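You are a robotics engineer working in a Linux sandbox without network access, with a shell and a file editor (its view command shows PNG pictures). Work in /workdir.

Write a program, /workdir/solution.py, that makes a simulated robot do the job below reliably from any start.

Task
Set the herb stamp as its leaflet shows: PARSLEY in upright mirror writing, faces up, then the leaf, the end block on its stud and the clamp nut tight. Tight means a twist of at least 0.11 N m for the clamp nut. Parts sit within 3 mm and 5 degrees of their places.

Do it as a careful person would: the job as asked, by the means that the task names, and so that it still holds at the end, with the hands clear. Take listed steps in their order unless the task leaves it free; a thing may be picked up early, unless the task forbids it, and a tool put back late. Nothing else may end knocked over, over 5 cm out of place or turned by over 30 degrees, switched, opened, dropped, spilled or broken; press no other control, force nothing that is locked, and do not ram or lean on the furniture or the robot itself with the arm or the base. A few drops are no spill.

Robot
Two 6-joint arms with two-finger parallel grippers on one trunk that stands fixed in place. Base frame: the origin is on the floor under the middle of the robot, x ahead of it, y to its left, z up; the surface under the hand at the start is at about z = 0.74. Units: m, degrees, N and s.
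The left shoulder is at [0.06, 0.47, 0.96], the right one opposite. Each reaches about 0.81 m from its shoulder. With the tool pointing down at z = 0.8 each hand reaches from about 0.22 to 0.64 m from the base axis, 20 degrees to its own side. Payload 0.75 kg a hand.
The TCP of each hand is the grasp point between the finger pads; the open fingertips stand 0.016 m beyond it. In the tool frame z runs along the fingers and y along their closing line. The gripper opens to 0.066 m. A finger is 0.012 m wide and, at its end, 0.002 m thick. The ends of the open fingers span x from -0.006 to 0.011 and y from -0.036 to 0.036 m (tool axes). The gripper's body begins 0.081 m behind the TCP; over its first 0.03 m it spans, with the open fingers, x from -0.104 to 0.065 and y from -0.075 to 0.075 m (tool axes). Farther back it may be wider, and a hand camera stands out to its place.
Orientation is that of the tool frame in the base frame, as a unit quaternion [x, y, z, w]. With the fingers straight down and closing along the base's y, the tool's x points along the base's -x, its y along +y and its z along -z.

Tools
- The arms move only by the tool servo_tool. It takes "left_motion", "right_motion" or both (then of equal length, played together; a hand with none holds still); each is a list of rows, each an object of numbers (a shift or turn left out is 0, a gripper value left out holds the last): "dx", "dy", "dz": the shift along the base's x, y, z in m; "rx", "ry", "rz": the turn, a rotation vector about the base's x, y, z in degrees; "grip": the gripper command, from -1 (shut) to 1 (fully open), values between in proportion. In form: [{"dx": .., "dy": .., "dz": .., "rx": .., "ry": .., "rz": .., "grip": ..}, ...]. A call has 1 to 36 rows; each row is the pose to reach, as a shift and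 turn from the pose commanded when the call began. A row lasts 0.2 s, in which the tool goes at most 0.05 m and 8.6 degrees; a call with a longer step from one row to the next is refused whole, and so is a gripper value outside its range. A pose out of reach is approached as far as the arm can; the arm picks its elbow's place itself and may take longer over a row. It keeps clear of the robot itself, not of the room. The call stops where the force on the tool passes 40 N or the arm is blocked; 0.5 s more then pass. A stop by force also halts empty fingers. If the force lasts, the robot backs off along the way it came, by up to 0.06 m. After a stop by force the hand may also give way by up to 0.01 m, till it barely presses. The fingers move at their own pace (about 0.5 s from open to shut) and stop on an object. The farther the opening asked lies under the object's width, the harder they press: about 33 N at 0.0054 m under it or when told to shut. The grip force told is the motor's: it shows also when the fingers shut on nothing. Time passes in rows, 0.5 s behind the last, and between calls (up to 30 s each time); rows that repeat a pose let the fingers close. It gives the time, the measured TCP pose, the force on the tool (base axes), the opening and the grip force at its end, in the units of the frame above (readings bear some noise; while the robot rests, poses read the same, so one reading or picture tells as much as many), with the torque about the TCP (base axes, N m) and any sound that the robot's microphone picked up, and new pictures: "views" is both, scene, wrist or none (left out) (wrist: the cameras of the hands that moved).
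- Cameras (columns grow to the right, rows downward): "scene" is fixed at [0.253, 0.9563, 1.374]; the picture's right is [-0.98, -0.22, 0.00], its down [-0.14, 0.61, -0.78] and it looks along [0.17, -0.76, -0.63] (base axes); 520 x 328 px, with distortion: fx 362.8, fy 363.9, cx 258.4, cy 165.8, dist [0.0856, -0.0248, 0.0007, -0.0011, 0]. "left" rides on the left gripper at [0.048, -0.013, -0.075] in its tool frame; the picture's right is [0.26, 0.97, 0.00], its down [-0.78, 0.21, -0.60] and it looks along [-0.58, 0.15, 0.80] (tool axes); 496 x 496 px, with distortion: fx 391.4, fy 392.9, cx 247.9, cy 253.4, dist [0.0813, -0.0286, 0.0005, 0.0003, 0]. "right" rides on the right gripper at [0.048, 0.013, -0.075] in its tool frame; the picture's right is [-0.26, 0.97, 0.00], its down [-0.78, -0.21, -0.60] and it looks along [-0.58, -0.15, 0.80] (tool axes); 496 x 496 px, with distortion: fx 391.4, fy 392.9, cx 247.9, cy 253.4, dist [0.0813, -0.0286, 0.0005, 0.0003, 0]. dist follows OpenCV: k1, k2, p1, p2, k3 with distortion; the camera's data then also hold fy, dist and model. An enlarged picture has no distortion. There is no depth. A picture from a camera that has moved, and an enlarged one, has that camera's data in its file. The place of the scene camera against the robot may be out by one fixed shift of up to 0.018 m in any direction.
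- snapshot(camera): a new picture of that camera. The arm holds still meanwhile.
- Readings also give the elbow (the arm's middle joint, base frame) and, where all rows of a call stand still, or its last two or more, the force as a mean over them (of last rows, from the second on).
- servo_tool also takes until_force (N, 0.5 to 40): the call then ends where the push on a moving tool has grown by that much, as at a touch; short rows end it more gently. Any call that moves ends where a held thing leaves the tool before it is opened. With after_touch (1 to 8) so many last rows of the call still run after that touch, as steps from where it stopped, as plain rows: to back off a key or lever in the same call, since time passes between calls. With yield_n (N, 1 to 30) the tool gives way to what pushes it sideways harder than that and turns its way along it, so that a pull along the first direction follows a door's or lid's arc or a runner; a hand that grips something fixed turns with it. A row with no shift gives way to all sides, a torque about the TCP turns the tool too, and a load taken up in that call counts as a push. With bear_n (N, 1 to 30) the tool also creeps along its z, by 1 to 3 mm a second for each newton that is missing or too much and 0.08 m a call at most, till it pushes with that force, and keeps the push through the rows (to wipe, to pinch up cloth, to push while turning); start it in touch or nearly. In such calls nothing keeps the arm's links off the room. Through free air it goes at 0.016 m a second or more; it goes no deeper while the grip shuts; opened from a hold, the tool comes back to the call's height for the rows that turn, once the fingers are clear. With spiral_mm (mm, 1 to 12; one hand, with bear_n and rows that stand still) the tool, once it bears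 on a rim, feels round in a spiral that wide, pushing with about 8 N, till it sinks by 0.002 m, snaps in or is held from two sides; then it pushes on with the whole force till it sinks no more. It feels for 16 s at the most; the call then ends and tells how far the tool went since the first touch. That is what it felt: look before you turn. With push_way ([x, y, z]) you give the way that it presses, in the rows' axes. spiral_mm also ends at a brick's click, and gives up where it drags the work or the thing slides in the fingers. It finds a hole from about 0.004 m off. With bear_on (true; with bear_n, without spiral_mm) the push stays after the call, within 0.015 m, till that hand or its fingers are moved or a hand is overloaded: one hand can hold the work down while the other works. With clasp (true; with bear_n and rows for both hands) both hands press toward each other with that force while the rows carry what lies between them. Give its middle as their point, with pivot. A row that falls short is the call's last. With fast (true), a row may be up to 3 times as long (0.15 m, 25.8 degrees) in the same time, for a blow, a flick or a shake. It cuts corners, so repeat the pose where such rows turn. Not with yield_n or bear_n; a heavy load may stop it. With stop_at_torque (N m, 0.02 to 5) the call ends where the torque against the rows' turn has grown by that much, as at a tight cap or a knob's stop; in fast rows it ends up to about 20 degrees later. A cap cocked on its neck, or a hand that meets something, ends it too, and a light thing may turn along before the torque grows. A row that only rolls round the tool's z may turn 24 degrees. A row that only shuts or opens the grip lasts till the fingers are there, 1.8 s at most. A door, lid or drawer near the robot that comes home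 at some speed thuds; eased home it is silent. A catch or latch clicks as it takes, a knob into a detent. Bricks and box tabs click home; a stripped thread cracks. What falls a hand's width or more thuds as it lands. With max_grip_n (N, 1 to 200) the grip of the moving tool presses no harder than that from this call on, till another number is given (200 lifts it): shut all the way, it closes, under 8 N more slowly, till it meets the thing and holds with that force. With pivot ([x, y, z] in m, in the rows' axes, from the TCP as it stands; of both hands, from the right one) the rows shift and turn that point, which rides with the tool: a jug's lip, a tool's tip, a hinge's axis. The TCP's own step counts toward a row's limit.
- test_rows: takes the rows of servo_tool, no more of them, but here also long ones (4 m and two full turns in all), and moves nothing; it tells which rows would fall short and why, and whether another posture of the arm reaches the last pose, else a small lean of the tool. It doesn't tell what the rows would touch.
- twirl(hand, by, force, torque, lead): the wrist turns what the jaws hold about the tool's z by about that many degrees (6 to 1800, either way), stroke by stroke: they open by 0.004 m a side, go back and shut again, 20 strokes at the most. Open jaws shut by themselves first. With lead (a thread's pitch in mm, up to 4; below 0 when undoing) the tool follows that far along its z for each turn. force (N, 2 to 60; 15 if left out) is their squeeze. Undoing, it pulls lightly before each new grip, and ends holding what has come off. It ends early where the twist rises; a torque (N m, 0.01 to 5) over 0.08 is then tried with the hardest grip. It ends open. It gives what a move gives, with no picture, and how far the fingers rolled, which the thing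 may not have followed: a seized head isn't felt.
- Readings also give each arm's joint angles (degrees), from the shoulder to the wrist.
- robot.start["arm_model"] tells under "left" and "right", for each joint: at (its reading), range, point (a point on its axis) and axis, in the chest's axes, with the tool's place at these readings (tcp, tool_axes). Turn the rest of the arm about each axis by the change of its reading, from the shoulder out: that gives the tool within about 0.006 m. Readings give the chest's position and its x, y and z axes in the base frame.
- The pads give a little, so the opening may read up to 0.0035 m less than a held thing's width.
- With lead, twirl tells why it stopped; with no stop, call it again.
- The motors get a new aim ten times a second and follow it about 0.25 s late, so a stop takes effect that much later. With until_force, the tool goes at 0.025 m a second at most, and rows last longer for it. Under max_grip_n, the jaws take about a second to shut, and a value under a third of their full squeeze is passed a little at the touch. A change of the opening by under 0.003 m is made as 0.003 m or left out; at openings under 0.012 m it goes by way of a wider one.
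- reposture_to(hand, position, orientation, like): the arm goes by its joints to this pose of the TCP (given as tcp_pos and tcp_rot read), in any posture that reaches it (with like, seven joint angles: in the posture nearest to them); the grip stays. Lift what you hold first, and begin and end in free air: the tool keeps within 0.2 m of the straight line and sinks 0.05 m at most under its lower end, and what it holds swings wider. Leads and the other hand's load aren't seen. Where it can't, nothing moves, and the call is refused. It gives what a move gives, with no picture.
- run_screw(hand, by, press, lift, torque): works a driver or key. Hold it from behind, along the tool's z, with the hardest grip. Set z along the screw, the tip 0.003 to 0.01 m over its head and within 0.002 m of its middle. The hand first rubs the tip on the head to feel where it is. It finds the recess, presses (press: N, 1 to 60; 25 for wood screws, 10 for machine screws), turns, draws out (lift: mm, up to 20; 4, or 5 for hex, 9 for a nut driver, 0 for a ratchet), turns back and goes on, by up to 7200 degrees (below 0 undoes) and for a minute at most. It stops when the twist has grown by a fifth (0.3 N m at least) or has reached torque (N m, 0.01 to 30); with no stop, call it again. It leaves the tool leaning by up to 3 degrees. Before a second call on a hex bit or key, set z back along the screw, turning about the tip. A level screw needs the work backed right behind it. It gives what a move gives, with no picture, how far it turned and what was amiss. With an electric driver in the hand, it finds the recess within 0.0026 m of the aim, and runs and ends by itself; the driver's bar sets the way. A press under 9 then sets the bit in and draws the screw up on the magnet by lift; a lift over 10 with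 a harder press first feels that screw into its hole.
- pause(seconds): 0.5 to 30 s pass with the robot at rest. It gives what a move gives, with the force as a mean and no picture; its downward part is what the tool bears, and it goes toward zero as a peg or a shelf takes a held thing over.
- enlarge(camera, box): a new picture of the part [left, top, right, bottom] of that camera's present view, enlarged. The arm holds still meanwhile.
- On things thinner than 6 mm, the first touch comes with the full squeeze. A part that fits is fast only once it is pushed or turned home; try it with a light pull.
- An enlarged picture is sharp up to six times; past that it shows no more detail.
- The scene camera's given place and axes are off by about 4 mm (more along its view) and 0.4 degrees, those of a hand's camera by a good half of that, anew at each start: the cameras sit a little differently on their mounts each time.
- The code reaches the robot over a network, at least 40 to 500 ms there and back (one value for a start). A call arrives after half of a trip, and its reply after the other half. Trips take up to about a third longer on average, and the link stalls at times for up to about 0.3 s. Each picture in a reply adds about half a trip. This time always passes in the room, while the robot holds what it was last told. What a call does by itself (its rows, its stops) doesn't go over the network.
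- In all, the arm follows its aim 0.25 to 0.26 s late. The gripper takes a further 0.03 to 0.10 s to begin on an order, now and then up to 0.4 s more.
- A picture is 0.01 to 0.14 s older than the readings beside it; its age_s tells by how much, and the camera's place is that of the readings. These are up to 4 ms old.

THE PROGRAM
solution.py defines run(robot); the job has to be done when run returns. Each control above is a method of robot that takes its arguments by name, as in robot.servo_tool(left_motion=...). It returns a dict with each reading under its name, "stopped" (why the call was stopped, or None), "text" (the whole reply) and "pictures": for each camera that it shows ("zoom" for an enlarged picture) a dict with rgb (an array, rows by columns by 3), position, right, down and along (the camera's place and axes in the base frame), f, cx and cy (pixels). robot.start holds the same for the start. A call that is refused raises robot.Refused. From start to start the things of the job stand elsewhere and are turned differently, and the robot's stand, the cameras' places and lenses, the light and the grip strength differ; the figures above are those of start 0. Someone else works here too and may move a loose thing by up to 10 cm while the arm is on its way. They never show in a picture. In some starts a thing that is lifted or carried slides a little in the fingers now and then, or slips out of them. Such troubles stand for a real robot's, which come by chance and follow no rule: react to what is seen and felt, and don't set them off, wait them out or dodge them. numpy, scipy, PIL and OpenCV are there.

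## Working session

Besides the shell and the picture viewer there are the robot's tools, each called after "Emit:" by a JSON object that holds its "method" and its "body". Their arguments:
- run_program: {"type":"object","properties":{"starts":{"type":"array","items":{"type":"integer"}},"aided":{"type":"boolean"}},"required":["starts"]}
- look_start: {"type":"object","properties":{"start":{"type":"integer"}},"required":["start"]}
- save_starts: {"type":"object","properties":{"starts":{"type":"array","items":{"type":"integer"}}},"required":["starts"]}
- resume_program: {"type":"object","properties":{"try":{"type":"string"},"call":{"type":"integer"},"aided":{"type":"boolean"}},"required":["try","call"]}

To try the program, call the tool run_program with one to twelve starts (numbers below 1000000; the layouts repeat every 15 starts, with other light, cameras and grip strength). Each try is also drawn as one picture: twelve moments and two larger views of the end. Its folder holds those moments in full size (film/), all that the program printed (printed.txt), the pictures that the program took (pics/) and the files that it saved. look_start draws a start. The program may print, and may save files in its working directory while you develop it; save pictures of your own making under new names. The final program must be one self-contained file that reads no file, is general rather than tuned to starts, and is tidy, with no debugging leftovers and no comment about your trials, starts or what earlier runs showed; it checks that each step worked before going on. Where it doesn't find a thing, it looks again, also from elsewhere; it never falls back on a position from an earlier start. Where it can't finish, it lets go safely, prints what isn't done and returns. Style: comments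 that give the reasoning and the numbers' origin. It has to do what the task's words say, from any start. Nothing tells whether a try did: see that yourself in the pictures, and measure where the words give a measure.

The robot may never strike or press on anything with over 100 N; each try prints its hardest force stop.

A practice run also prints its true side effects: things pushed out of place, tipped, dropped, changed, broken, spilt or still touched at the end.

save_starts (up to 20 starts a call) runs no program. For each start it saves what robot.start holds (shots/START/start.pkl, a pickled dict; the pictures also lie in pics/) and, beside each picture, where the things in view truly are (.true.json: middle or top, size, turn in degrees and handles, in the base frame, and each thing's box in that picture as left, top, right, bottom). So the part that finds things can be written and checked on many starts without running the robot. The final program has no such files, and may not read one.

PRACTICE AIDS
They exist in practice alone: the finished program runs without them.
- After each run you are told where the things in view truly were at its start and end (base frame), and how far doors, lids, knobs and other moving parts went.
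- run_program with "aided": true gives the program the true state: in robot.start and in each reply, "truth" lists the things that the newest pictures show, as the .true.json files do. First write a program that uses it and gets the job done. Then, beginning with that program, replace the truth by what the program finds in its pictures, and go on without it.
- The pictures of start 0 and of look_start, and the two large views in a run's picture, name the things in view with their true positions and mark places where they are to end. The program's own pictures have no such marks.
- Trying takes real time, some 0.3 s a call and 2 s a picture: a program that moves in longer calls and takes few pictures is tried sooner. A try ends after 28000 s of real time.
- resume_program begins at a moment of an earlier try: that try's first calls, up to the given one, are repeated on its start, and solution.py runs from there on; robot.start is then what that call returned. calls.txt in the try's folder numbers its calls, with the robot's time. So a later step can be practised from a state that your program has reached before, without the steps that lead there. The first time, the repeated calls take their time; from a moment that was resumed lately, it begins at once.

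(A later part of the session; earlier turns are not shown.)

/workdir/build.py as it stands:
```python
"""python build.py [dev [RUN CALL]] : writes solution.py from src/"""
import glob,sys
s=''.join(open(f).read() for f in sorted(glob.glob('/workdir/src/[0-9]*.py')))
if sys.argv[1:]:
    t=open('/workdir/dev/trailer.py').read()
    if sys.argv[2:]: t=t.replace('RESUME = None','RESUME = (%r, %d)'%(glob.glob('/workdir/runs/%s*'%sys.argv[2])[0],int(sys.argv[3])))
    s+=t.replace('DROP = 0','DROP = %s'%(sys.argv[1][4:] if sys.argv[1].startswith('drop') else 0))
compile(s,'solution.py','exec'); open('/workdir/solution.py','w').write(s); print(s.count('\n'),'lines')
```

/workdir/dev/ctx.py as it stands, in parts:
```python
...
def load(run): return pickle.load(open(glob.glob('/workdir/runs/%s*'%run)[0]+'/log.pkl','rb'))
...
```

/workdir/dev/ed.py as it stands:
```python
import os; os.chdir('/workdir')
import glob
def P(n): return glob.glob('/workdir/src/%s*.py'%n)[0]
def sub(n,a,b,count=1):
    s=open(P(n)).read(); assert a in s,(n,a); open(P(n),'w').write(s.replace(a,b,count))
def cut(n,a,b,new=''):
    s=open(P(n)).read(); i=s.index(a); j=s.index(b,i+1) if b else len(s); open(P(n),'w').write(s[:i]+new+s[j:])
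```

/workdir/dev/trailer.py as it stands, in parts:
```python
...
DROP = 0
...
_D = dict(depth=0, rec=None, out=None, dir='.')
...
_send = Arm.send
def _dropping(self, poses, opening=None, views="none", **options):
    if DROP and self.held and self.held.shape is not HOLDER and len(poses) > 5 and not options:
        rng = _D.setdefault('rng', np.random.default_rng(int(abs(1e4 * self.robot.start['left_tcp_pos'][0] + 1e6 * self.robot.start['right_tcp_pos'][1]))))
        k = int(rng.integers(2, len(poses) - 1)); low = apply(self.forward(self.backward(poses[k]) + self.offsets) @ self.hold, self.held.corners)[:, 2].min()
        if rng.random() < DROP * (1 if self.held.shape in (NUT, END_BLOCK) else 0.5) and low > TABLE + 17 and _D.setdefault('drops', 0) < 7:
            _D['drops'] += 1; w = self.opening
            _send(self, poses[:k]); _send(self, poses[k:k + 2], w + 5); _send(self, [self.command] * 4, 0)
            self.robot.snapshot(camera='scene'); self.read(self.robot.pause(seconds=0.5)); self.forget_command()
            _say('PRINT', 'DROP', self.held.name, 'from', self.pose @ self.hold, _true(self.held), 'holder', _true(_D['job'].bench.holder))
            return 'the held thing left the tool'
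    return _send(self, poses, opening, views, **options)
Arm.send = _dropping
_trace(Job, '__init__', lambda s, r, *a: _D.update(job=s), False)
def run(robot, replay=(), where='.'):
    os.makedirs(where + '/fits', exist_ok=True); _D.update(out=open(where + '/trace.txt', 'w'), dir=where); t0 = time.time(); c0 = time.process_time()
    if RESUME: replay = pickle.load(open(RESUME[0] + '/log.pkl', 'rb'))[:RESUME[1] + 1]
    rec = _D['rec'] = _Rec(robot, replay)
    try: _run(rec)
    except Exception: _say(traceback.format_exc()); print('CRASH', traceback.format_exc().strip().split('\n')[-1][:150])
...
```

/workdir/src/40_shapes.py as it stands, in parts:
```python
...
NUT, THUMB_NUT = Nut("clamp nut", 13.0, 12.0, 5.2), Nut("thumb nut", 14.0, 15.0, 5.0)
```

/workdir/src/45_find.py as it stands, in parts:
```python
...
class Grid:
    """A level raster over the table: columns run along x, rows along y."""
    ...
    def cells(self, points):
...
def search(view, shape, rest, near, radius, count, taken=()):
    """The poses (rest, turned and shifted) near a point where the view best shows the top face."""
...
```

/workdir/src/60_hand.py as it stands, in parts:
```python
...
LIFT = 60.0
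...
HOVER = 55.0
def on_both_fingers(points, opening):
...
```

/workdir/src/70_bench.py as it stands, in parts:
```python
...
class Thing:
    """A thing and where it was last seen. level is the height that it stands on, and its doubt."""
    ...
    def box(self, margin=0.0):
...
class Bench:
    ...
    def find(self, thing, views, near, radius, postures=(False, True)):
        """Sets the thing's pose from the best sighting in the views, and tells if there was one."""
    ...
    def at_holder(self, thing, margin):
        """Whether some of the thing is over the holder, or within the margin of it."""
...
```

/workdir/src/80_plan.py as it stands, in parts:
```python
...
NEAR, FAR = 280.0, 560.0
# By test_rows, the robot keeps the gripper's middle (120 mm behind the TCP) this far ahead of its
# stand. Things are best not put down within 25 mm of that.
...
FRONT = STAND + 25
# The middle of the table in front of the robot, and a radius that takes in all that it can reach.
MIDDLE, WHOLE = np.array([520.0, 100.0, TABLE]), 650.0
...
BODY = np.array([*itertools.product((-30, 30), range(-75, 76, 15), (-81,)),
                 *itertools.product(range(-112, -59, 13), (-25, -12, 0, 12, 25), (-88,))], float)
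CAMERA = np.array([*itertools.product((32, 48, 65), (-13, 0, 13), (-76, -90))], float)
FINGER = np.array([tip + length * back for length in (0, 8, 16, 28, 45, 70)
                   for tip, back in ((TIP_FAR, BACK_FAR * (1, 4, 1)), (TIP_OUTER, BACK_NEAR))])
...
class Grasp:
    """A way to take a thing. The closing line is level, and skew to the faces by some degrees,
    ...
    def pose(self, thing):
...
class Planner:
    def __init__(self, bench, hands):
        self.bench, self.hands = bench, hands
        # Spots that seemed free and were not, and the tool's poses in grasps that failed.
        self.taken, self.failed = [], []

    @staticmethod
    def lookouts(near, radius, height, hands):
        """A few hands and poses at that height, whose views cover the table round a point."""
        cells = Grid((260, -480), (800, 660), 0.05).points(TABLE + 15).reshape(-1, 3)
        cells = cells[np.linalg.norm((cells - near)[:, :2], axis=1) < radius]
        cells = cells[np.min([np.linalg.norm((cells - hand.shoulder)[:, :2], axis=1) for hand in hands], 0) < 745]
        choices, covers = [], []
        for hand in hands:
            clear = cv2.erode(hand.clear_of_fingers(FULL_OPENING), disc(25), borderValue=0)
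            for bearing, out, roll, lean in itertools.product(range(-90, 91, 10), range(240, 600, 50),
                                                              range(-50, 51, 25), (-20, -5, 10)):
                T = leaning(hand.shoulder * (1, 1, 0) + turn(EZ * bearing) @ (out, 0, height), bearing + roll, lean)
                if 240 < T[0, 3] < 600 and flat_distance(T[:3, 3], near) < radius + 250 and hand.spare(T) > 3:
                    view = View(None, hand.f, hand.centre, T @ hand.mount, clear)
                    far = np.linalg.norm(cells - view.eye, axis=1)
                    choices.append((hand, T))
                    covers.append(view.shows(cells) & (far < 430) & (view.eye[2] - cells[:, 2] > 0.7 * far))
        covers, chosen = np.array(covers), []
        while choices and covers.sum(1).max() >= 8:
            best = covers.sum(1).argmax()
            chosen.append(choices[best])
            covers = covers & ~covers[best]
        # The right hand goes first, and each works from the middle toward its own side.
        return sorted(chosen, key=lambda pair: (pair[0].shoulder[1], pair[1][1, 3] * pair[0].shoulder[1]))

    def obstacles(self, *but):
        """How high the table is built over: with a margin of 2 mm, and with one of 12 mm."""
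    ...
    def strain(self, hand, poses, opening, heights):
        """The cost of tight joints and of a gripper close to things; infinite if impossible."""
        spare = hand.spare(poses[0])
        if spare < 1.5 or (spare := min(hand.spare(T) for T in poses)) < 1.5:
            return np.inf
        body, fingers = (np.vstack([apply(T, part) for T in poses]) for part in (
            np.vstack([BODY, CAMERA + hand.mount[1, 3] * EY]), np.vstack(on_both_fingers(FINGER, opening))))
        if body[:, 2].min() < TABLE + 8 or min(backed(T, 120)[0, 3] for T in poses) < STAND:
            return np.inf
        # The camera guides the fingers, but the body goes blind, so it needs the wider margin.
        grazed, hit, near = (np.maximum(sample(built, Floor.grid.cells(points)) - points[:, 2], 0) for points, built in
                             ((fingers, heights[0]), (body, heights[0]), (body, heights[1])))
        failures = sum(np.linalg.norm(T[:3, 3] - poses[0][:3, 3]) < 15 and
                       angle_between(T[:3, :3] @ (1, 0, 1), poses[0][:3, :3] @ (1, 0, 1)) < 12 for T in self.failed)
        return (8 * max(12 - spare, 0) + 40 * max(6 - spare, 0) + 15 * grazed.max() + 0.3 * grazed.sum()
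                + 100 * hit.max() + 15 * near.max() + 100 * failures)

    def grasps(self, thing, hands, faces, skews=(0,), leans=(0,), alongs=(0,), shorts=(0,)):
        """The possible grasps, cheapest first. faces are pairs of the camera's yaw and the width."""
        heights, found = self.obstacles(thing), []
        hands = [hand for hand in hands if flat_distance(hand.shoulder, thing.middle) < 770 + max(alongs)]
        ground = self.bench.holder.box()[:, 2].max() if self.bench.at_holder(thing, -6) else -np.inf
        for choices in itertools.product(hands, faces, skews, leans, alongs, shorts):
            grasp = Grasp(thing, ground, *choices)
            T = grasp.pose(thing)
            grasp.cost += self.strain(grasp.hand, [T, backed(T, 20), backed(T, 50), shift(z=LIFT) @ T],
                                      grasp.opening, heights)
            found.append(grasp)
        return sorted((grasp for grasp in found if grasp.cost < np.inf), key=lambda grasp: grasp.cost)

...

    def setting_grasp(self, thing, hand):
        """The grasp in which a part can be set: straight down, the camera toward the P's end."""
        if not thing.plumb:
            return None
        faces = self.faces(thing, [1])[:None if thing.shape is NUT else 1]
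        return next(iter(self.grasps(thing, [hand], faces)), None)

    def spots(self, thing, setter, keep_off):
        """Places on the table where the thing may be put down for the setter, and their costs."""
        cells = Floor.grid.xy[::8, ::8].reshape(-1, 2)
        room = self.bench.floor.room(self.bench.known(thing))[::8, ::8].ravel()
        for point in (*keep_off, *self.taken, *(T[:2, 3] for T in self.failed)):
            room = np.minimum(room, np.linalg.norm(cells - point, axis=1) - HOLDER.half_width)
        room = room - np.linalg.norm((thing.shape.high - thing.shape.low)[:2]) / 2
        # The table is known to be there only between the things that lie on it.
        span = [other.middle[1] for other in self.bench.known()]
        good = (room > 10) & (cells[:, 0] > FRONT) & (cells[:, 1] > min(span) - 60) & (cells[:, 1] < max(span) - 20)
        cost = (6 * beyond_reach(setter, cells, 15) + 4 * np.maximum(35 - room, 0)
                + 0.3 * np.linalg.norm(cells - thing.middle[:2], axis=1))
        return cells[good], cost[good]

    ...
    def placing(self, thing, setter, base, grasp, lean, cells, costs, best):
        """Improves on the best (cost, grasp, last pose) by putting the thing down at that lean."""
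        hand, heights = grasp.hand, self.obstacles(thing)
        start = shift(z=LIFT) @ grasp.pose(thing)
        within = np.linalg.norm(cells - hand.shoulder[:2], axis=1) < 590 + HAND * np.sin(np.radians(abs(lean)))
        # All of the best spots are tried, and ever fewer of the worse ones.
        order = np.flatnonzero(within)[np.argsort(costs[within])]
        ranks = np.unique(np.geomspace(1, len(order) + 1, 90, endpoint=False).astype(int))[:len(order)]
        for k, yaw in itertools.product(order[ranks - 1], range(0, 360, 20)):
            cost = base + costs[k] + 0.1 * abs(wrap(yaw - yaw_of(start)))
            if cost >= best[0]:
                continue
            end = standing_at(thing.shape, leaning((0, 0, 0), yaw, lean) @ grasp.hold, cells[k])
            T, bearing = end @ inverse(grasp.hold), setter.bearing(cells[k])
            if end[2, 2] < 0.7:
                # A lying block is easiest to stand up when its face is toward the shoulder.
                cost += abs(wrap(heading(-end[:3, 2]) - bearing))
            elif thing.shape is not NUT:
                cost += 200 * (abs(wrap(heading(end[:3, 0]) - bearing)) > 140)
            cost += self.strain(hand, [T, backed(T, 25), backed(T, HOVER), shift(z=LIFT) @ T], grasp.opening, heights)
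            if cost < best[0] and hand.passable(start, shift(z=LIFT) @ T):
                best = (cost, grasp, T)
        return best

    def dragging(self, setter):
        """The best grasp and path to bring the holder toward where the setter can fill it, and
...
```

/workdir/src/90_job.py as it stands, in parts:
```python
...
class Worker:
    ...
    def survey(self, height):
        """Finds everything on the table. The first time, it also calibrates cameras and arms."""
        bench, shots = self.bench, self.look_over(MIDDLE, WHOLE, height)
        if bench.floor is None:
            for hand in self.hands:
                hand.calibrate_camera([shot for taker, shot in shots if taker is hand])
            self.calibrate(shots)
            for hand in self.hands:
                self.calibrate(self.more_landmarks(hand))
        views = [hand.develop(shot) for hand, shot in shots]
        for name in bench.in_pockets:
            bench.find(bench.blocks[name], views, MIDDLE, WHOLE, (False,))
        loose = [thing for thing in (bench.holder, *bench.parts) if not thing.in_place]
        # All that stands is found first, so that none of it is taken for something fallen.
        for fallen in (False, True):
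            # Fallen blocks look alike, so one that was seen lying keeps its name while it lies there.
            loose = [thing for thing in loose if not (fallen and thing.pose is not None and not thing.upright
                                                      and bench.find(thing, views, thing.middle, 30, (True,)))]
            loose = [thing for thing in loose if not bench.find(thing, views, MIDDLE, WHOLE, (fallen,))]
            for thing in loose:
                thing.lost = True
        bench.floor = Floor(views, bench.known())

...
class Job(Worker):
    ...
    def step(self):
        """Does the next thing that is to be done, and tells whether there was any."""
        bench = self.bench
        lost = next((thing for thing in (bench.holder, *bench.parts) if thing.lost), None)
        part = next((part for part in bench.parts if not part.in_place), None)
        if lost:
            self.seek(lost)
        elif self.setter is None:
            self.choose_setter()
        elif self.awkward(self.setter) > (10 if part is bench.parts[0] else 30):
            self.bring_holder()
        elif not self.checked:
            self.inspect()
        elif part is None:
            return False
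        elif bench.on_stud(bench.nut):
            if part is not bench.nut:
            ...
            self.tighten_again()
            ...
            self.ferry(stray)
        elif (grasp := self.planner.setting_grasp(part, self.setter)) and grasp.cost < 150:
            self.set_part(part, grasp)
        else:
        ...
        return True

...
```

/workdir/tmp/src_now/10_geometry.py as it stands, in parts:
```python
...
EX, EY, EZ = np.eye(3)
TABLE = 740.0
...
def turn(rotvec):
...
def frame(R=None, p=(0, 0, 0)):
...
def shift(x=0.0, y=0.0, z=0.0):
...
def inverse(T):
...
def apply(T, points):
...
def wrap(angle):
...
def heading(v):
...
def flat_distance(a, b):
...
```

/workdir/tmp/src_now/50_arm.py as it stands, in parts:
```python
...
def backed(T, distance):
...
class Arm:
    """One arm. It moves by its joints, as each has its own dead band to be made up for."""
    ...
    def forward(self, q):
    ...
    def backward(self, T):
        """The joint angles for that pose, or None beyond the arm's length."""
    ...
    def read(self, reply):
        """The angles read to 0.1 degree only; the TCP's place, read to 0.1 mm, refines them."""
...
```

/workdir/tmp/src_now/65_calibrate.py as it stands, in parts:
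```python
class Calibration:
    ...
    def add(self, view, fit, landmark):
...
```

Emit:
{"method": "run_program", "body": {"starts": [159], "aided": true}}

```text
start 159: the program ran to its end; ended at 144 s after 256 calls; force stops 0; side effects: none; picture: runs/038_start159/film.png
truly, at the start (base frame, m): stamp holder middle [0.379, -0.039, 0.758], turned 149.0 degrees; letter e block middle [0.616, 0.005, 0.755], turned -88.0 degrees; letter s block middle [0.541, 0.328, 0.755], turned 13.0 degrees; letter a block middle [0.656, 0.106, 0.755], turned 19.0 degrees; letter p block middle [0.687, 0.226, 0.755], turned -81.0 degrees; leaf block middle [0.532, -0.178, 0.755], turned 130.0 degrees; letter y block middle [0.682, 0.293, 0.755], turned -134.0 degrees; letter r block middle [0.349, 0.059, 0.755], turned -47.0 degrees; letter l block middle [0.297, 0.11, 0.755], turned -109.0 degrees; end block middle [0.538, -0.073, 0.748], turned -168.0 degrees; clamp nut middle [0.499, -0.29, 0.746], turned 117.0 degrees; letter f block middle [0.487, 0.213, 0.763], turned -90.0 degrees; letter t block middle [0.539, 0.129, 0.763], turned -90.0 degrees; letter board middle [0.539, 0.15, 0.746], turned -90.0 degrees; letter b block middle [0.591, 0.171, 0.763], turned -90.0 degrees; letter v block middle [0.591, 0.087, 0.763], turned -90.0 degrees
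truly, at the end (base frame, m): stamp holder middle [0.379, -0.039, 0.758], turned 149.0 degrees; letter e block middle [0.616, 0.005, 0.755], turned -88.0 degrees; letter s block middle [0.541, 0.328, 0.755], turned 13.0 degrees; letter a block middle [0.656, 0.106, 0.755], turned 19.0 degrees; letter p block middle [0.687, 0.226, 0.755], turned -81.0 degrees; leaf block middle [0.532, -0.178, 0.755], turned 130.0 degrees; letter y block middle [0.682, 0.293, 0.755], turned -134.0 degrees; letter r block middle [0.349, 0.059, 0.755], turned -47.0 degrees; letter l block middle [0.297, 0.11, 0.755], turned -109.0 degrees; end block middle [0.538, -0.073, 0.748], turned -168.0 degrees; clamp nut middle [0.499, -0.29, 0.746], turned 117.0 degrees; thumb nut middle [0.444, -0.42, 0.747], turned -90.0 degrees; thumb nut middle [0.514, -0.41, 0.747], turned -90.0 degrees; press screw middle [0.619, -0.41, 0.776], turned -90.0 degrees; screw holder middle [0.619, -0.41, 0.757], turned -90.0 degrees; herb marker middle [0.659, -0.115, 0.743], turned -86.0 degrees
220
```

```bash
cd /workdir/dev; cat > kp.py <<'EOF'
from ctx import *
import re
O=pickle.load(open(glob.glob('/workdir/runs/038*')[0]+'/keep.pkl','rb'))
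last=None
for side,y,yaw,lean,z,r,poses in O:
    m=re.search(r'\(row (\d+): ([^;]*)',r)
    if (side,y,yaw)!=last: say(); say(side[0],y,'yaw',yaw,end=': '); last=(side,y,yaw)
    if not m: say('[%d,%d ok]'%(lean,z),end=''); continue
    k=int(m.group(1))-1; why=m.group(2)
    if 'body' in why:
        T=poses[k]; say('[%d,%d x%d b%d h%d]'%(lean,z,T[0,3],backed(T,120)[0,3],apply(T,(-90,0,-115))[0]),end='')
EOF
python kp.py
```

```text
l 80 yaw -180: [-40,757 x334 b256 h191][-40,830 x310 b232 h167][-25,757 x328 b277 h197][-25,830 x184 b133 h53][0,757 x202 b202 h112][0,830 x184 b184 h94][25,757 x178 b228 h145][25,830 x184 b234 h151][45,757 x172 b256 h189][45,830 x184 b268 h201]
l 80 yaw -135: [-40,757 x304 b249 h202][-40,830 x262 b207 h160][-25,757 x292 b256 h199][-25,830 x214 b178 h121][0,757 x238 b238 h174][0,830 x208 b208 h144][25,757 x214 b249 h190][25,830 x208 b243 h184][45,757 x208 b268 h220][45,830 x208 b268 h220]
l 80 yaw -90: [-25,757 x250 b250 h250][-25,830 x214 b214 h214][0,757 x250 b250 h250][0,830 x214 b214 h214][25,757 x250 b250 h250][25,830 x220 b220 h220][45,757 x250 b250 h250][45,830 x226 b226 h226]
l 80 yaw -45: [-25,757 x220 b255 h312][-25,830 x208 b243 h300][0,757 x238 b238 h301][0,830 x214 b214 h277][25,757 x262 b226 h285][25,830 x214 b178 h237][45,830 x226 b166 h213]
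l 80 yaw 0: [-40,757 x178 b255 h320][-40,830 x190 b267 h332][-25,757 x184 b234 h314][-25,830 x190 b240 h320][0,757 x232 b232 h322][0,830 x184 b184 h274][25,757 x268 b217 h300][25,830 x190 b139 h222][45,757 x304 b219 h286][45,830 x202 b117 h184]
l 80 yaw 45: [-40,757 x208 b262 h309][-40,830 x208 b262 h309][-25,757 x220 b255 h312][-25,830 x208 b243 h300][0,757 x238 b238 h301][0,830 x214 b214 h277][25,757 x262 b226 h285][25,830 x214 b178 h237][45,757 x280 b220 h267][45,830 x226 b166 h213]
l 80 yaw 90: [-40,757 x250 b250 h250][-40,830 x220 b220 h220][-25,757 x250 b250 h250][-25,830 x220 b220 h220][0,757 x250 b250 h250][0,830 x214 b214 h214][25,757 x250 b250 h250][25,830 x220 b220 h220]
l 300 yaw -180: [-40,757 x334 b256 h191][-40,830 x310 b232 h167][-25,757 x328 b277 h197][-25,830 x184 b133 h53][0,757 x202 b202 h112][0,830 x184 b184 h94][25,757 x178 b228 h145][25,830 x184 b234 h151][45,757 x172 b256 h189][45,830 x184 b268 h201]
l 300 yaw -135: [-40,757 x304 b249 h202][-40,830 x262 b207 h160][-25,757 x292 b256 h199][-25,830 x214 b178 h121][0,757 x238 b238 h174][0,830 x208 b208 h144][25,757 x214 b249 h190][25,830 x208 b243 h184][45,757 x208 b268 h220][45,830 x208 b268 h220]
l 300 yaw -90: [-40,757 x250 b250 h250][-40,830 x220 b220 h220][-25,757 x250 b250 h250][-25,830 x220 b220 h220][0,757 x250 b250 h250][0,830 x214 b214 h214][25,757 x250 b250 h250][25,830 x220 b220 h220][45,830 x226 b226 h226]
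l 300 yaw -45: [-40,757 x208 b262 h309][-40,830 x208 b262 h309][-25,757 x220 b255 h312][-25,830 x208 b243 h300][0,757 x238 b238 h301][0,830 x214 b214 h277][25,757 x262 b226 h285][25,830 x214 b178 h237]
l 300 yaw 0: [-40,757 x178 b255 h320][-40,830 x190 b267 h332][-25,757 x184 b234 h314][-25,830 x190 b240 h320][0,757 x232 b232 h322][0,830 x184 b184 h274][25,757 x268 b217 h300][25,830 x190 b139 h222][45,830 x202 b117 h184]
l 300 yaw 45: [-40,757 x208 b262 h309][-40,830 x208 b262 h309][-25,757 x220 b255 h312][-25,830 x208 b243 h300][0,757 x238 b238 h301][0,830 x214 b214 h277][25,757 x262 b226 h285][25,830 x214 b178 h237][45,757 x280 b220 h267][45,830 x226 b166 h213]
l 300 yaw 90: [-40,757 x250 b250 h250][-40,830 x220 b220 h220][-25,757 x250 b250 h250][-25,830 x220 b220 h220][0,757 x250 b250 h250][0,830 x214 b214 h214][25,757 x250 b250 h250][25,830 x220 b220 h220][45,757 x250 b250 h250][45,830 x226 b226 h226]
l 300 yaw 135: [-40,757 x304 b249 h202][-40,830 x280 b225 h178][-25,757 x292 b256 h199][-25,830 x256 b220 h163][0,757 x238 b238 h174]
r -250 yaw -180: [-40,757 x334 b256 h191][-40,830 x310 b232 h167][-25,757 x328 b277 h197][-25,830 x184 b133 h53][0,757 x196 b196 h106][0,830 x184 b184 h94][25,757 x178 b228 h145][25,830 x184 b234 h151][45,757 x172 b256 h189][45,830 x184 b268 h201]
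r -250 yaw -90: [-40,757 x250 b250 h250][-40,830 x220 b220 h220][-25,757 x250 b250 h250][-25,830 x220 b220 h220][0,757 x250 b250 h250][0,830 x214 b214 h214][25,757 x250 b250 h250][25,830 x220 b220 h220][45,757 x250 b250 h250][45,830 x226 b226 h226]
r -250 yaw -45: [-40,757 x208 b262 h309][-40,830 x208 b262 h309][-25,757 x220 b255 h312][-25,830 x208 b243 h300][0,757 x238 b238 h301][0,830 x214 b214 h277][25,757 x262 b226 h285][25,830 x214 b178 h237][45,757 x280 b220 h267][45,830 x226 b166 h213]
r -250 yaw 0: [-40,757 x178 b255 h320][-40,830 x190 b267 h332][-25,757 x184 b234 h314][-25,830 x190 b240 h320][0,757 x232 b232 h322][0,830 x184 b184 h274][25,757 x268 b217 h300][25,830 x190 b139 h222][45,757 x304 b219 h286][45,830 x202 b117 h184]
r -250 yaw 45: [-40,757 x208 b262 h309][-40,830 x208 b262 h309][-25,757 x220 b255 h312][-25,830 x208 b243 h300][0,757 x238 b238 h301][0,830 x214 b214 h277][25,830 x214 b178 h237]
r -250 yaw 90: [-40,757 x250 b250 h250][-40,830 x220 b220 h220][-25,757 x250 b250 h250][-25,830 x214 b214 h214][0,757 x250 b250 h250][0,830 x214 b214 h214][25,757 x250 b250 h250][25,830 x220 b220 h220][45,757 x250 b250 h250][45,830 x226 b226 h226]
r -250 yaw 135: [-40,757 x304 b249 h202][-40,830 x220 b165 h118][-25,757 x292 b256 h199][-25,830 x214 b178 h121][0,757 x238 b238 h174][0,830 x208 b208 h144][25,757 x214 b249 h190][25,830 x208 b243 h184][45,757 x208 b268 h220][45,830 x208 b268 h220]
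```

```bash
cd /workdir/dev; cat > kp.py <<'EOF'
from ctx import *
import re
O=pickle.load(open(glob.glob('/workdir/runs/038*')[0]+'/keep.pkl','rb'))
R=[]
for side,y,yaw,lean,z,r,poses in O:
    m=re.search(r'\(row (\d+): ([^;]*)',r)
    if not m or 'body' not in m.group(2): continue
    T=poses[int(m.group(1))-1]
    B=np.vstack([BODY,CAMERA+(-13 if side=='left' else 13)*EY])
    P=apply(T,np.vstack([B,B-(0,0,25),B-(0,0,50),*on_both_fingers(FINGER,66)]))
    R.append((side,yaw,lean,z,[np.maximum(P[:,0]-176,P[:,2]-zz).min() for zz in (835,845)]))
seen=set()
for side,yaw,lean,z,c in R:
    if (yaw,lean,z) in seen: continue
    seen.add((yaw,lean,z)); say('%d,%d,%d:%.0f/%.0f'%(yaw,lean,z,*c),end='  ')
EOF
python kp.py; grep -n "STAND\|FRONT" ../src/*
```

```text
-180,-40,757:-17/-17  -180,-40,830:-8/-8  -180,-25,757:-0/-8  -180,-25,830:1/-7  -180,0,757:1/-4  -180,0,830:2/-2  -180,25,757:-5/-5  -180,25,830:1/1  -180,45,757:-16/-16  -180,45,830:-4/-4  -135,-40,757:-13/-13  -135,-40,830:-10/-20  -135,-25,757:-7/-10  -135,-25,830:1/-4  -135,0,757:1/-7  -135,0,830:-0/-3  -135,25,757:-5/-5  -135,25,830:0/0  -135,45,757:0/0  -135,45,830:0/0  -90,-25,757:-1/-1  -90,-25,830:-1/-6  -90,0,757:3/-1  -90,0,830:-3/-4  -90,25,757:-1/-1  -90,25,830:-1/-2  -90,45,757:-1/-1  -90,45,830:2/-3  -45,-25,757:0/-2  -45,-25,830:-4/-5  -45,0,757:-2/-7  -45,0,830:0/-4  -45,25,757:-10/-10  -45,25,830:-1/-7  -45,45,830:2/-8  0,-40,757:-16/-16  0,-40,830:-4/-4  0,-25,757:-7/-7  0,-25,830:-1/-1  0,0,757:-2/-9  0,0,830:-4/-4  0,25,757:-10/-11  0,25,830:-1/-4  0,45,757:-17/-17  0,45,830:2/-7  45,-40,757:-5/-5  45,-40,830:-5/-5  45,-25,757:0/-2  45,-25,830:-4/-5  45,0,757:1/-7  45,0,830:0/-4  45,25,757:-10/-10  45,25,830:-1/-7  45,45,757:-17/-17  45,45,830:2/-8  90,-40,757:-1/-1  90,-40,830:-0/-4  90,-25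,757:-1/-1  90,-25,830:1/-0  90,0,757:3/-1  90,0,830:-3/-4  90,25,757:-1/-1  90,25,830:-1/-2  -90,-40,757:-1/-1  -90,-40,830:-0/-4  -45,-40,757:-5/-5  -45,-40,830:-5/-5  90,45,757:-1/-1  90,45,830:2/-3  135,-40,757:-13/-13  135,-40,830:-10/-14  135,-25,757:-7/-10  135,-25,830:25/17  135,0,757:1/-7  -45,45,757:-17/-17  135,0,830:-0/-3  135,25,757:-5/-5  135,25,830:0/0  135,45,757:0/0  135,45,830:0/0  ../src/80_plan.py:11:STAND = 240.0
../src/80_plan.py:12:FRONT = STAND + 25
../src/80_plan.py:36:            + np.maximum(FRONT + margin - xy[..., 0], 0))
../src/80_plan.py:119:        if body[:, 2].min() < TABLE + 8 or min(backed(T, 120)[0, 3] for T in poses) < STAND:
../src/80_plan.py:167:        good = (room > 10) & (cells[:, 0] > FRONT) & (cells[:, 1] > min(span) - 60) & (cells[:, 1] < max(span) - 20)
```

```bash
cd /workdir/dev; cat > _e.py <<'EOF'
from ed import *
cut('80',"# By test_rows, the robot keeps","# The middle of the table",'''# By test_rows, the robot keeps the gripper out of its stand, a beam that reaches to this x and z.
# The hand is free to turn any way from FRONT on.
STAND, FRONT = np.array([176.0, 845.0]), 265.0
''')
sub('80','''        if body[:, 2].min() < TABLE + 8 or min(backed(T, 120)[0, 3] for T in poses) < STAND:
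            return np.inf
''','''        whole = np.vstack([body, body - 50 * poses[0][:3, 2], fingers])
        if body[:, 2].min() < TABLE + 8 or (whole[:, ::2] < STAND + 12).all(1).any():
            return np.inf
''')
sub('80',"+ 100 * failures)","+ 100 * failures ** 3)")
sub('80',"cells = Grid((260, -480), (800, 660), 0.05)","cells = Grid((220, -480), (800, 660), 0.05)")
sub('90','''            loose = [thing for thing in loose if not bench.find(thing, views, MIDDLE, WHOLE, (fallen,))]
''','''            # Much can pass for a fallen thing, so one is believed only as far off as it can have tumbled.
            areas = [(thing.middle, 280) if fallen and thing.pose is not None else (MIDDLE, WHOLE) for thing in loose]
            loose = [thing for thing, area in zip(loose, areas) if not bench.find(thing, views, *area, (fallen,))]
''')
t=open('dev/trailer.py').read()
t=t.replace("and len(poses) > 5 and not options:","and len(poses) > 4 and not options and not _D.get('touching'):")
t=t.replace("Arm.send = _dropping\n","""Arm.send = _dropping
_move = Arm.move
def _moving(self, *a, **k):
    _D['touching'] = k.get('touching') or not a or a[0] is self.pose
    return _move(self, *a, **k)
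Arm.move = _moving
""")
t=t.replace("_send(self, poses[k:k + 2], w + 5); _send(self, [self.command] * 4, 0)","_send(self, poses[k:k + 1] * 2, w + 5); _send(self, [self.command] * 4, 0)")
open('dev/trailer.py','w').write(t)
EOF
python _e.py; cat pl4.py; OMP_NUM_THREADS=1 timeout 560 python pl4.py 0 1 2 3 4 5 6 7 > ../tmp/pl4a.txt 2>&1 & OMP_NUM_THREADS=1 timeout 560 python pl4.py 8 9 10 11 12 13 14 > ../tmp/pl4b.txt 2>&1; wait; cat ../tmp/pl4a.txt ../tmp/pl4b.txt | cut -c1-330
```

```text
"""runs Job.step with stubbed handling on true layouts"""
from pl1 import *
import builtins
start=pickle.load(open('/workdir/shots/0/start.pkl','rb'))
class Dry(Job):
    def take(s,thing,g): s.out.append('%s/%s%d'%(thing.name[:4],g.hand.side[0],g.lean)); g.hand.held,g.hand.hold,g.hand.grasp=thing,g.hold,g
    def put_down(s,hand,place):
        t=hand.held; hand.held=None; R=place[:3,:3]; ax=np.argmax(np.abs(R[2])); R=turn(swing(R[:,ax]*np.sign(R[2,ax]),EZ))@R
        t.pose=standing_at(t.shape,frame(R),middle_of(t.shape,place)[:2]); s.out[-1]+='>' if t.upright else '>lying'
    def bring_holder(s):
        holder,(c,g,path,way)=s.bench.holder,s.planner.dragging(s.setter)
        if g is None: raise Defeat('holder')
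        for p in way: s.ferry(p,[apply(pose,(x,0,0))[:2] for pose in path for x in range(-100,101,20)])
        a=s.awkward(s.setter); d=inverse(holder.pose)@path[-1]; holder.pose=path[-1]; s.out.append('DRAG(%s l%d a%d %.0fmm %.0fdeg awk %.0f>%.0f)'%(g.hand.side[0],g.lean,g.along,np.linalg.norm(d[:2,3]),heading(d[:3,0]),a,s.awkward(s.setter)))
    def inspect(s): s.checked=True
    def set_part(s,p,g): p.in_place=True; p.pose=s.bench.holder.pose@p.seat; s.out.append('+%s:%d'%(p.name[:4],g.cost))
    def seek(s,t): s.out.append('(%s?)'%t.name); t.lost=False; t.pose=shift(450,300,TABLE)
for k in map(int,sys.argv[1:]):
    j=Dry(Fake(start)); j.bench=truth_bench(k); j.planner=Planner(j.bench,j.hands); j.out=[]; t0=time.time()
    try:
        for n in range(45):
            if not j.step(): break
        else: j.out.append('LOOP')
    except Defeat as e: j.out.append('DEFEAT %s'%e)
    builtins.print(k,j.setter.side,' '.join(j.out)[:420],'t%.0f'%(time.time()-t0),flush=True)
0 left P/l20> +P:0 +A:0 +R:0 S/l10> +S:0 +L:0 +E:0 Y/l0> +Y:0 +leaf:0 +end :0 clam/l30> +clam:0 t12
1 left DRAG(l l20 a0 112mm 24deg awk 108>0) +P:0 A/l0> +A:0 +R:0 +S:0 L/r5> +L:0 E/l15> +E:0 Y/l15> +Y:0 +leaf:37 end /l-20> +end :0 clam/r5> +clam:0 t23
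2 right DRAG(r l0 a0 36mm -24deg awk 37>0) P/l0> +P:0 A/r20> +A:0 R/l50> +R:0 S/l-5> +S:0 L/l45> +L:0 E/l5> +E:0 +Y:0 leaf/r20> +leaf:0 +end :17 +clam:0 t23
3 left end /l0> DRAG(r l10 a0 66mm 24deg awk 67>0) P/l35> +P:0 A/l45> +A:0 R/l40> +R:0 S/l20> +S:0 +L:0 E/l45> +E:0 +Y:0 +leaf:0 +end :0 +clam:37 t20
4 left DRAG(r l0 a0 218mm 24deg awk 174>0) +P:0 +A:0 R/l50> +R:0 S/r40> +S:0 L/r25> +L:0 E/l15> +E:0 +Y:0 leaf/r40> +leaf:0 end /r10> +end :0 clam/r5> +clam:0 t20
5 left leaf/l5> DRAG(r l30 a60 182mm -12deg awk 179>0) +P:0 A/l30> +A:0 +R:0 +S:0 L/l-30> +L:0 +E:0 +Y:0 +leaf:0 +end :0 clam/r0> +clam:0 t15
6 left R/l0> DRAG(r l-10 a0 64mm 36deg awk 82>0) +P:0 +A:0 +R:0 S/l5> +S:0 +L:0 E/l-20> +E:0 +Y:0 +leaf:0 end /r35> +end :0 clam/l-30> +clam:0 t15
7 right DRAG(r l0 a0 23mm 12deg awk 24>0) P/r20> +P:0 +A:0 R/r0> +R:0 S/l0>lying S/r-25> S/r0> S/r0> S/r0> S/r0> S/r0> S/r0> S/r0> S/r0> S/r0> S/r0> S/r0> S/r0> S/r0> S/r0> S/r0> S/r0> S/r0> S/r0> S/r0> S/r0> S/r0> S/r0> S/r0> S/r0> S/r0> S/r0> S/r0> S/r0> S/r0> S/r0>lying S/r-40>lying S/r-35>lying DEFEAT the S is out of reach t
8 left DRAG(l l0 a0 66mm -12deg awk 59>0) +P:12 +A:0 +R:0 +S:0 +L:0 +E:0 +Y:0 leaf/l40> +leaf:0 end /r10> +end :0 +clam:38 t13
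9 right P/l40> +P:0 A/l40> +A:0 R/r10> +R:0 S/l0> +S:0 L/r15> +L:0 E/r55> +E:0 Y/l-30> +Y:0 +leaf:0 end /r-20> +end :0 +clam:0 t18
10 left A/l0> Y/l0> clam/l0> DRAG(r l10 a0 170mm -36deg awk 184>0) +P:28 +A:0 R/l25> +R:0 S/l25> +S:0 L/l-35> +L:0 E/l-35> +E:0 Y/l0> Y/l0> Y/l0> Y/l0> Y/l0> Y/l0> Y/l0> Y/l0> Y/l0> Y/l0> Y/l0> Y/l0> Y/l0> Y/l0> Y/l0> Y/l0> Y/l0> Y/l0> Y/l0> Y/l0> Y/l0> Y/l0> Y/l0> Y/l0> Y/l0> Y/l0> Y/l0> Y/l0> Y/l0> Y/l0> Y/l0> +Y:0 LOOP t98
11 left DRAG(l l20 a0 80mm 36deg awk 103>0) +P:0 A/l45> +A:0 R/l45> +R:0 +S:0 +L:0 E/l0> +E:0 Y/l25> +Y:0 leaf/l0> +leaf:0 end /l15> +end :0 clam/r40> +clam:0 t17
12 right DRAG(r l30 a60 179mm -0deg awk 154>0) P/l0> P/r0> P/r0> P/r0> P/r0> P/r0> P/r0> P/r0> P/r0> P/r0> P/r0> P/r0> P/r0> P/r0> P/r0> P/r0> P/r0> P/r0> P/r0> P/r0> P/r0> P/r0> P/r0> P/r0> P/r0> P/r0> P/r0> P/r0> P/r0> P/r0> P/r0>lying P/r-40>lying P/r-25>lying P/r0>lying DEFEAT the P is out of reach t118
13 left DRAG(r l10 a0 193mm 60deg awk 243>0) P/l45> +P:0 A/l50> +A:0 R/l10> +R:0 S/l25> +S:0 L/l0> +L:0 E/l50> +E:0 +Y:0 +leaf:0 end /l20> +end :0 +clam:0 t25
14 left P/l20> +P:0 A/l15> +A:0 +R:0 +S:0 L/l35> +L:0 +E:0 Y/l-25> +Y:0 +leaf:21 +end :137 clam/r0> +clam:0 t13
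```

```bash
cd /workdir/dev; cat > _e.py <<'EOF'
from ed import *
sub('80','''        whole = np.vstack([body, body - 50 * poses[0][:3, 2], fingers])
        if body[:, 2].min() < TABLE + 8 or (whole[:, ::2] < STAND + 12).all(1).any():
            return np.inf
''','''        as_read = hand.forward(hand.backward(poses[0]) - hand.offsets) @ inverse(poses[0])
        whole = apply(as_read, np.vstack([body, body - 50 * poses[0][:3, 2], fingers]))
        if body[:, 2].min() < TABLE + 8 or (whole[:, ::2] < STAND + 5).all(1).any():
            return np.inf
''')
cut('80','    def grasps(self','    @staticmethod\n    def faces','''    def grasps(self, thing, hands, faces, skews=(0,), leans=(0,), alongs=(0,), shorts=(0,), heights=None):
        """The possible grasps, cheapest first. faces are pairs of the camera's yaw and the width."""
        heights, found = heights or self.obstacles(thing), []
        hands = [hand for hand in hands if flat_distance(hand.shoulder, thing.middle) < 770 + max(alongs)]
        ground = self.bench.holder.box()[:, 2].max() if self.bench.at_holder(thing, -6) else -np.inf
        for choices in itertools.product(hands, faces, skews, leans, alongs, shorts):
            grasp = Grasp(thing, ground, *choices)
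            T = grasp.pose(thing)
            grasp.cost += self.strain(grasp.hand, [T, backed(T, 20), backed(T, 50), shift(z=LIFT) @ T],
                                      grasp.opening, heights)
            found.append(grasp)
        return sorted((grasp for grasp in found if grasp.cost < np.inf), key=lambda grasp: grasp.cost)

''')
cut('80','    def setting_grasp(','    def spots(','''    def setting_grasp(self, thing, hand, heights=None):
        """The grasp in which a part can be set: straight down, the camera toward the P's end.
        None if it is better to shift the part first."""
        faces = self.faces(thing, [1])[:None if thing.shape is NUT else 1] * int(thing.plumb)
        return next((grasp for grasp in self.grasps(thing, [hand], faces, heights=heights) if grasp.cost < 150), None)

''')
sub('80','''            elif thing.shape is not NUT:
                cost += 200 * (abs(wrap(heading(end[:3, 0]) - bearing)) > 140)
            cost += self.strain(hand, [T, backed(T, 25), backed(T, HOVER), shift(z=LIFT) @ T], grasp.opening, heights)
''','''            cost += self.strain(hand, [T, backed(T, 25), backed(T, HOVER), shift(z=LIFT) @ T], grasp.opening, heights)
            if cost < best[0] and end[2, 2] > 0.7 and thing.shape is not NUT:
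                stood.pose = frame(turn(EZ * heading(end[:3, 0])), (*cells[k], TABLE))
                setting = self.setting_grasp(stood, setter, heights)
                cost += 2 * setting.cost if setting else 400
''')
sub('80','''        hand, heights = grasp.hand, self.obstacles(thing)
''','''        hand, heights, stood = grasp.hand, self.obstacles(thing), Thing(thing.shape)
''')
sub('90','''        elif (grasp := self.planner.setting_grasp(part, self.setter)) and grasp.cost < 150:''','''        elif grasp := self.planner.setting_grasp(part, self.setter):''')
EOF
python _e.py; cat > pl4all.sh <<'EOF'
cd /workdir/dev; OMP_NUM_THREADS=1 timeout 560 python pl4.py 0 1 2 3 4 5 6 7 > ../tmp/pl4a.txt 2>&1 & OMP_NUM_THREADS=1 timeout 560 python pl4.py 8 9 10 11 12 13 14 > ../tmp/pl4b.txt 2>&1; wait; cat ../tmp/pl4a.txt ../tmp/pl4b.txt | sed 's/:0 / /g' | cut -c1-300
EOF
bash pl4all.sh
```

```text
0 left P/l20> +P +A +R S/l10> +S +L +E Y/l0> +Y +leaf +end  clam/l30> +clam t17
1 left DRAG(l l20 a0 112mm 24deg awk 108>0) +P A/l0> +A +R +S L/r5> +L E/l15> +E Y/l15> +Y +leaf:37 end /l-20> +end  clam/r5> +clam t19
2 right DRAG(r l0 a0 36mm -24deg awk 37>0) P/l0> +P A/r20> +A R/l50> +R S/l5> +S L/l45> +L E/l5> +E +Y leaf/r20> +leaf +end :17 +clam t19
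3 left end /l0> DRAG(r l10 a0 66mm 24deg awk 67>0) P/l35> +P A/l45> +A R/l40> +R S/l20> +S +L E/l45> +E +Y +leaf +end  +clam:37 t16
4 left DRAG(r l0 a0 218mm 24deg awk 174>0) +P +A R/l50> +R S/r40> +S L/r25> +L E/l15> +E +Y leaf/r40> +leaf end /r10> +end  clam/r5> +clam t19
5 left leaf/l5> DRAG(r l30 a60 182mm -12deg awk 179>0) +P A/l30> +A +R +S L/l-30> +L +E +Y +leaf +end  clam/r0> +clam t14
6 left R/l0> DRAG(r l-10 a0 64mm 36deg awk 82>0) +P +A +R S/l5> +S +L E/l-20> +E +Y +leaf end /r35> +end  clam/l-30> +clam t15
7 right DRAG(r l0 a0 23mm 12deg awk 24>0) P/r20> +P +A R/r0> +R S/l0>lying S/r-25> +S +L +E +Y leaf/l25> +leaf +end  +clam t13
8 left DRAG(l l0 a0 66mm -12deg awk 59>0) +P:12 +A +R +S +L +E +Y leaf/l40> +leaf end /r10> +end  +clam:38 t9
9 right P/l40> +P A/l40> +A R/r-10> +R S/l0> +S L/r15> +L E/r55> +E Y/l30> +Y +leaf end /r-20> +end  +clam t17
10 left A/l0> Y/l0> clam/l0> DRAG(r l10 a0 170mm -36deg awk 184>0) +P:28 +A R/l25> +R S/l25> +S L/l-35> +L E/l-35> +E +Y +leaf +end  +clam t21
11 left DRAG(l l20 a0 80mm 36deg awk 103>0) +P A/l45> +A R/l45> +R +S +L E/l0> +E Y/l25> +Y leaf/l0> +leaf end /l15> +end  clam/r40> +clam t18
12 right DRAG(r l30 a60 179mm -0deg awk 154>0) P/l0> +P A/r-10> +A R/l0> +R S/r20> +S L/l20> +L E/l25> +E Y/l30> +Y +leaf +end  clam/l0> +clam t24
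13 left DRAG(r l10 a0 193mm 60deg awk 243>0) P/l45> +P A/l50> +A R/l10> +R S/l25> +S L/l0> +L E/l50> +E +Y +leaf end /l20> +end  +clam t18
14 left P/l20> +P A/l15> +A +R +S L/l35> +L +E Y/l-25> +Y +leaf:21 +end :137 clam/r0> +clam t12
```

```bash
cd /workdir
python build.py drop0.3; rm -rf snap/src_039; cp -r src snap/src_039
```

```text
2351 lines
```

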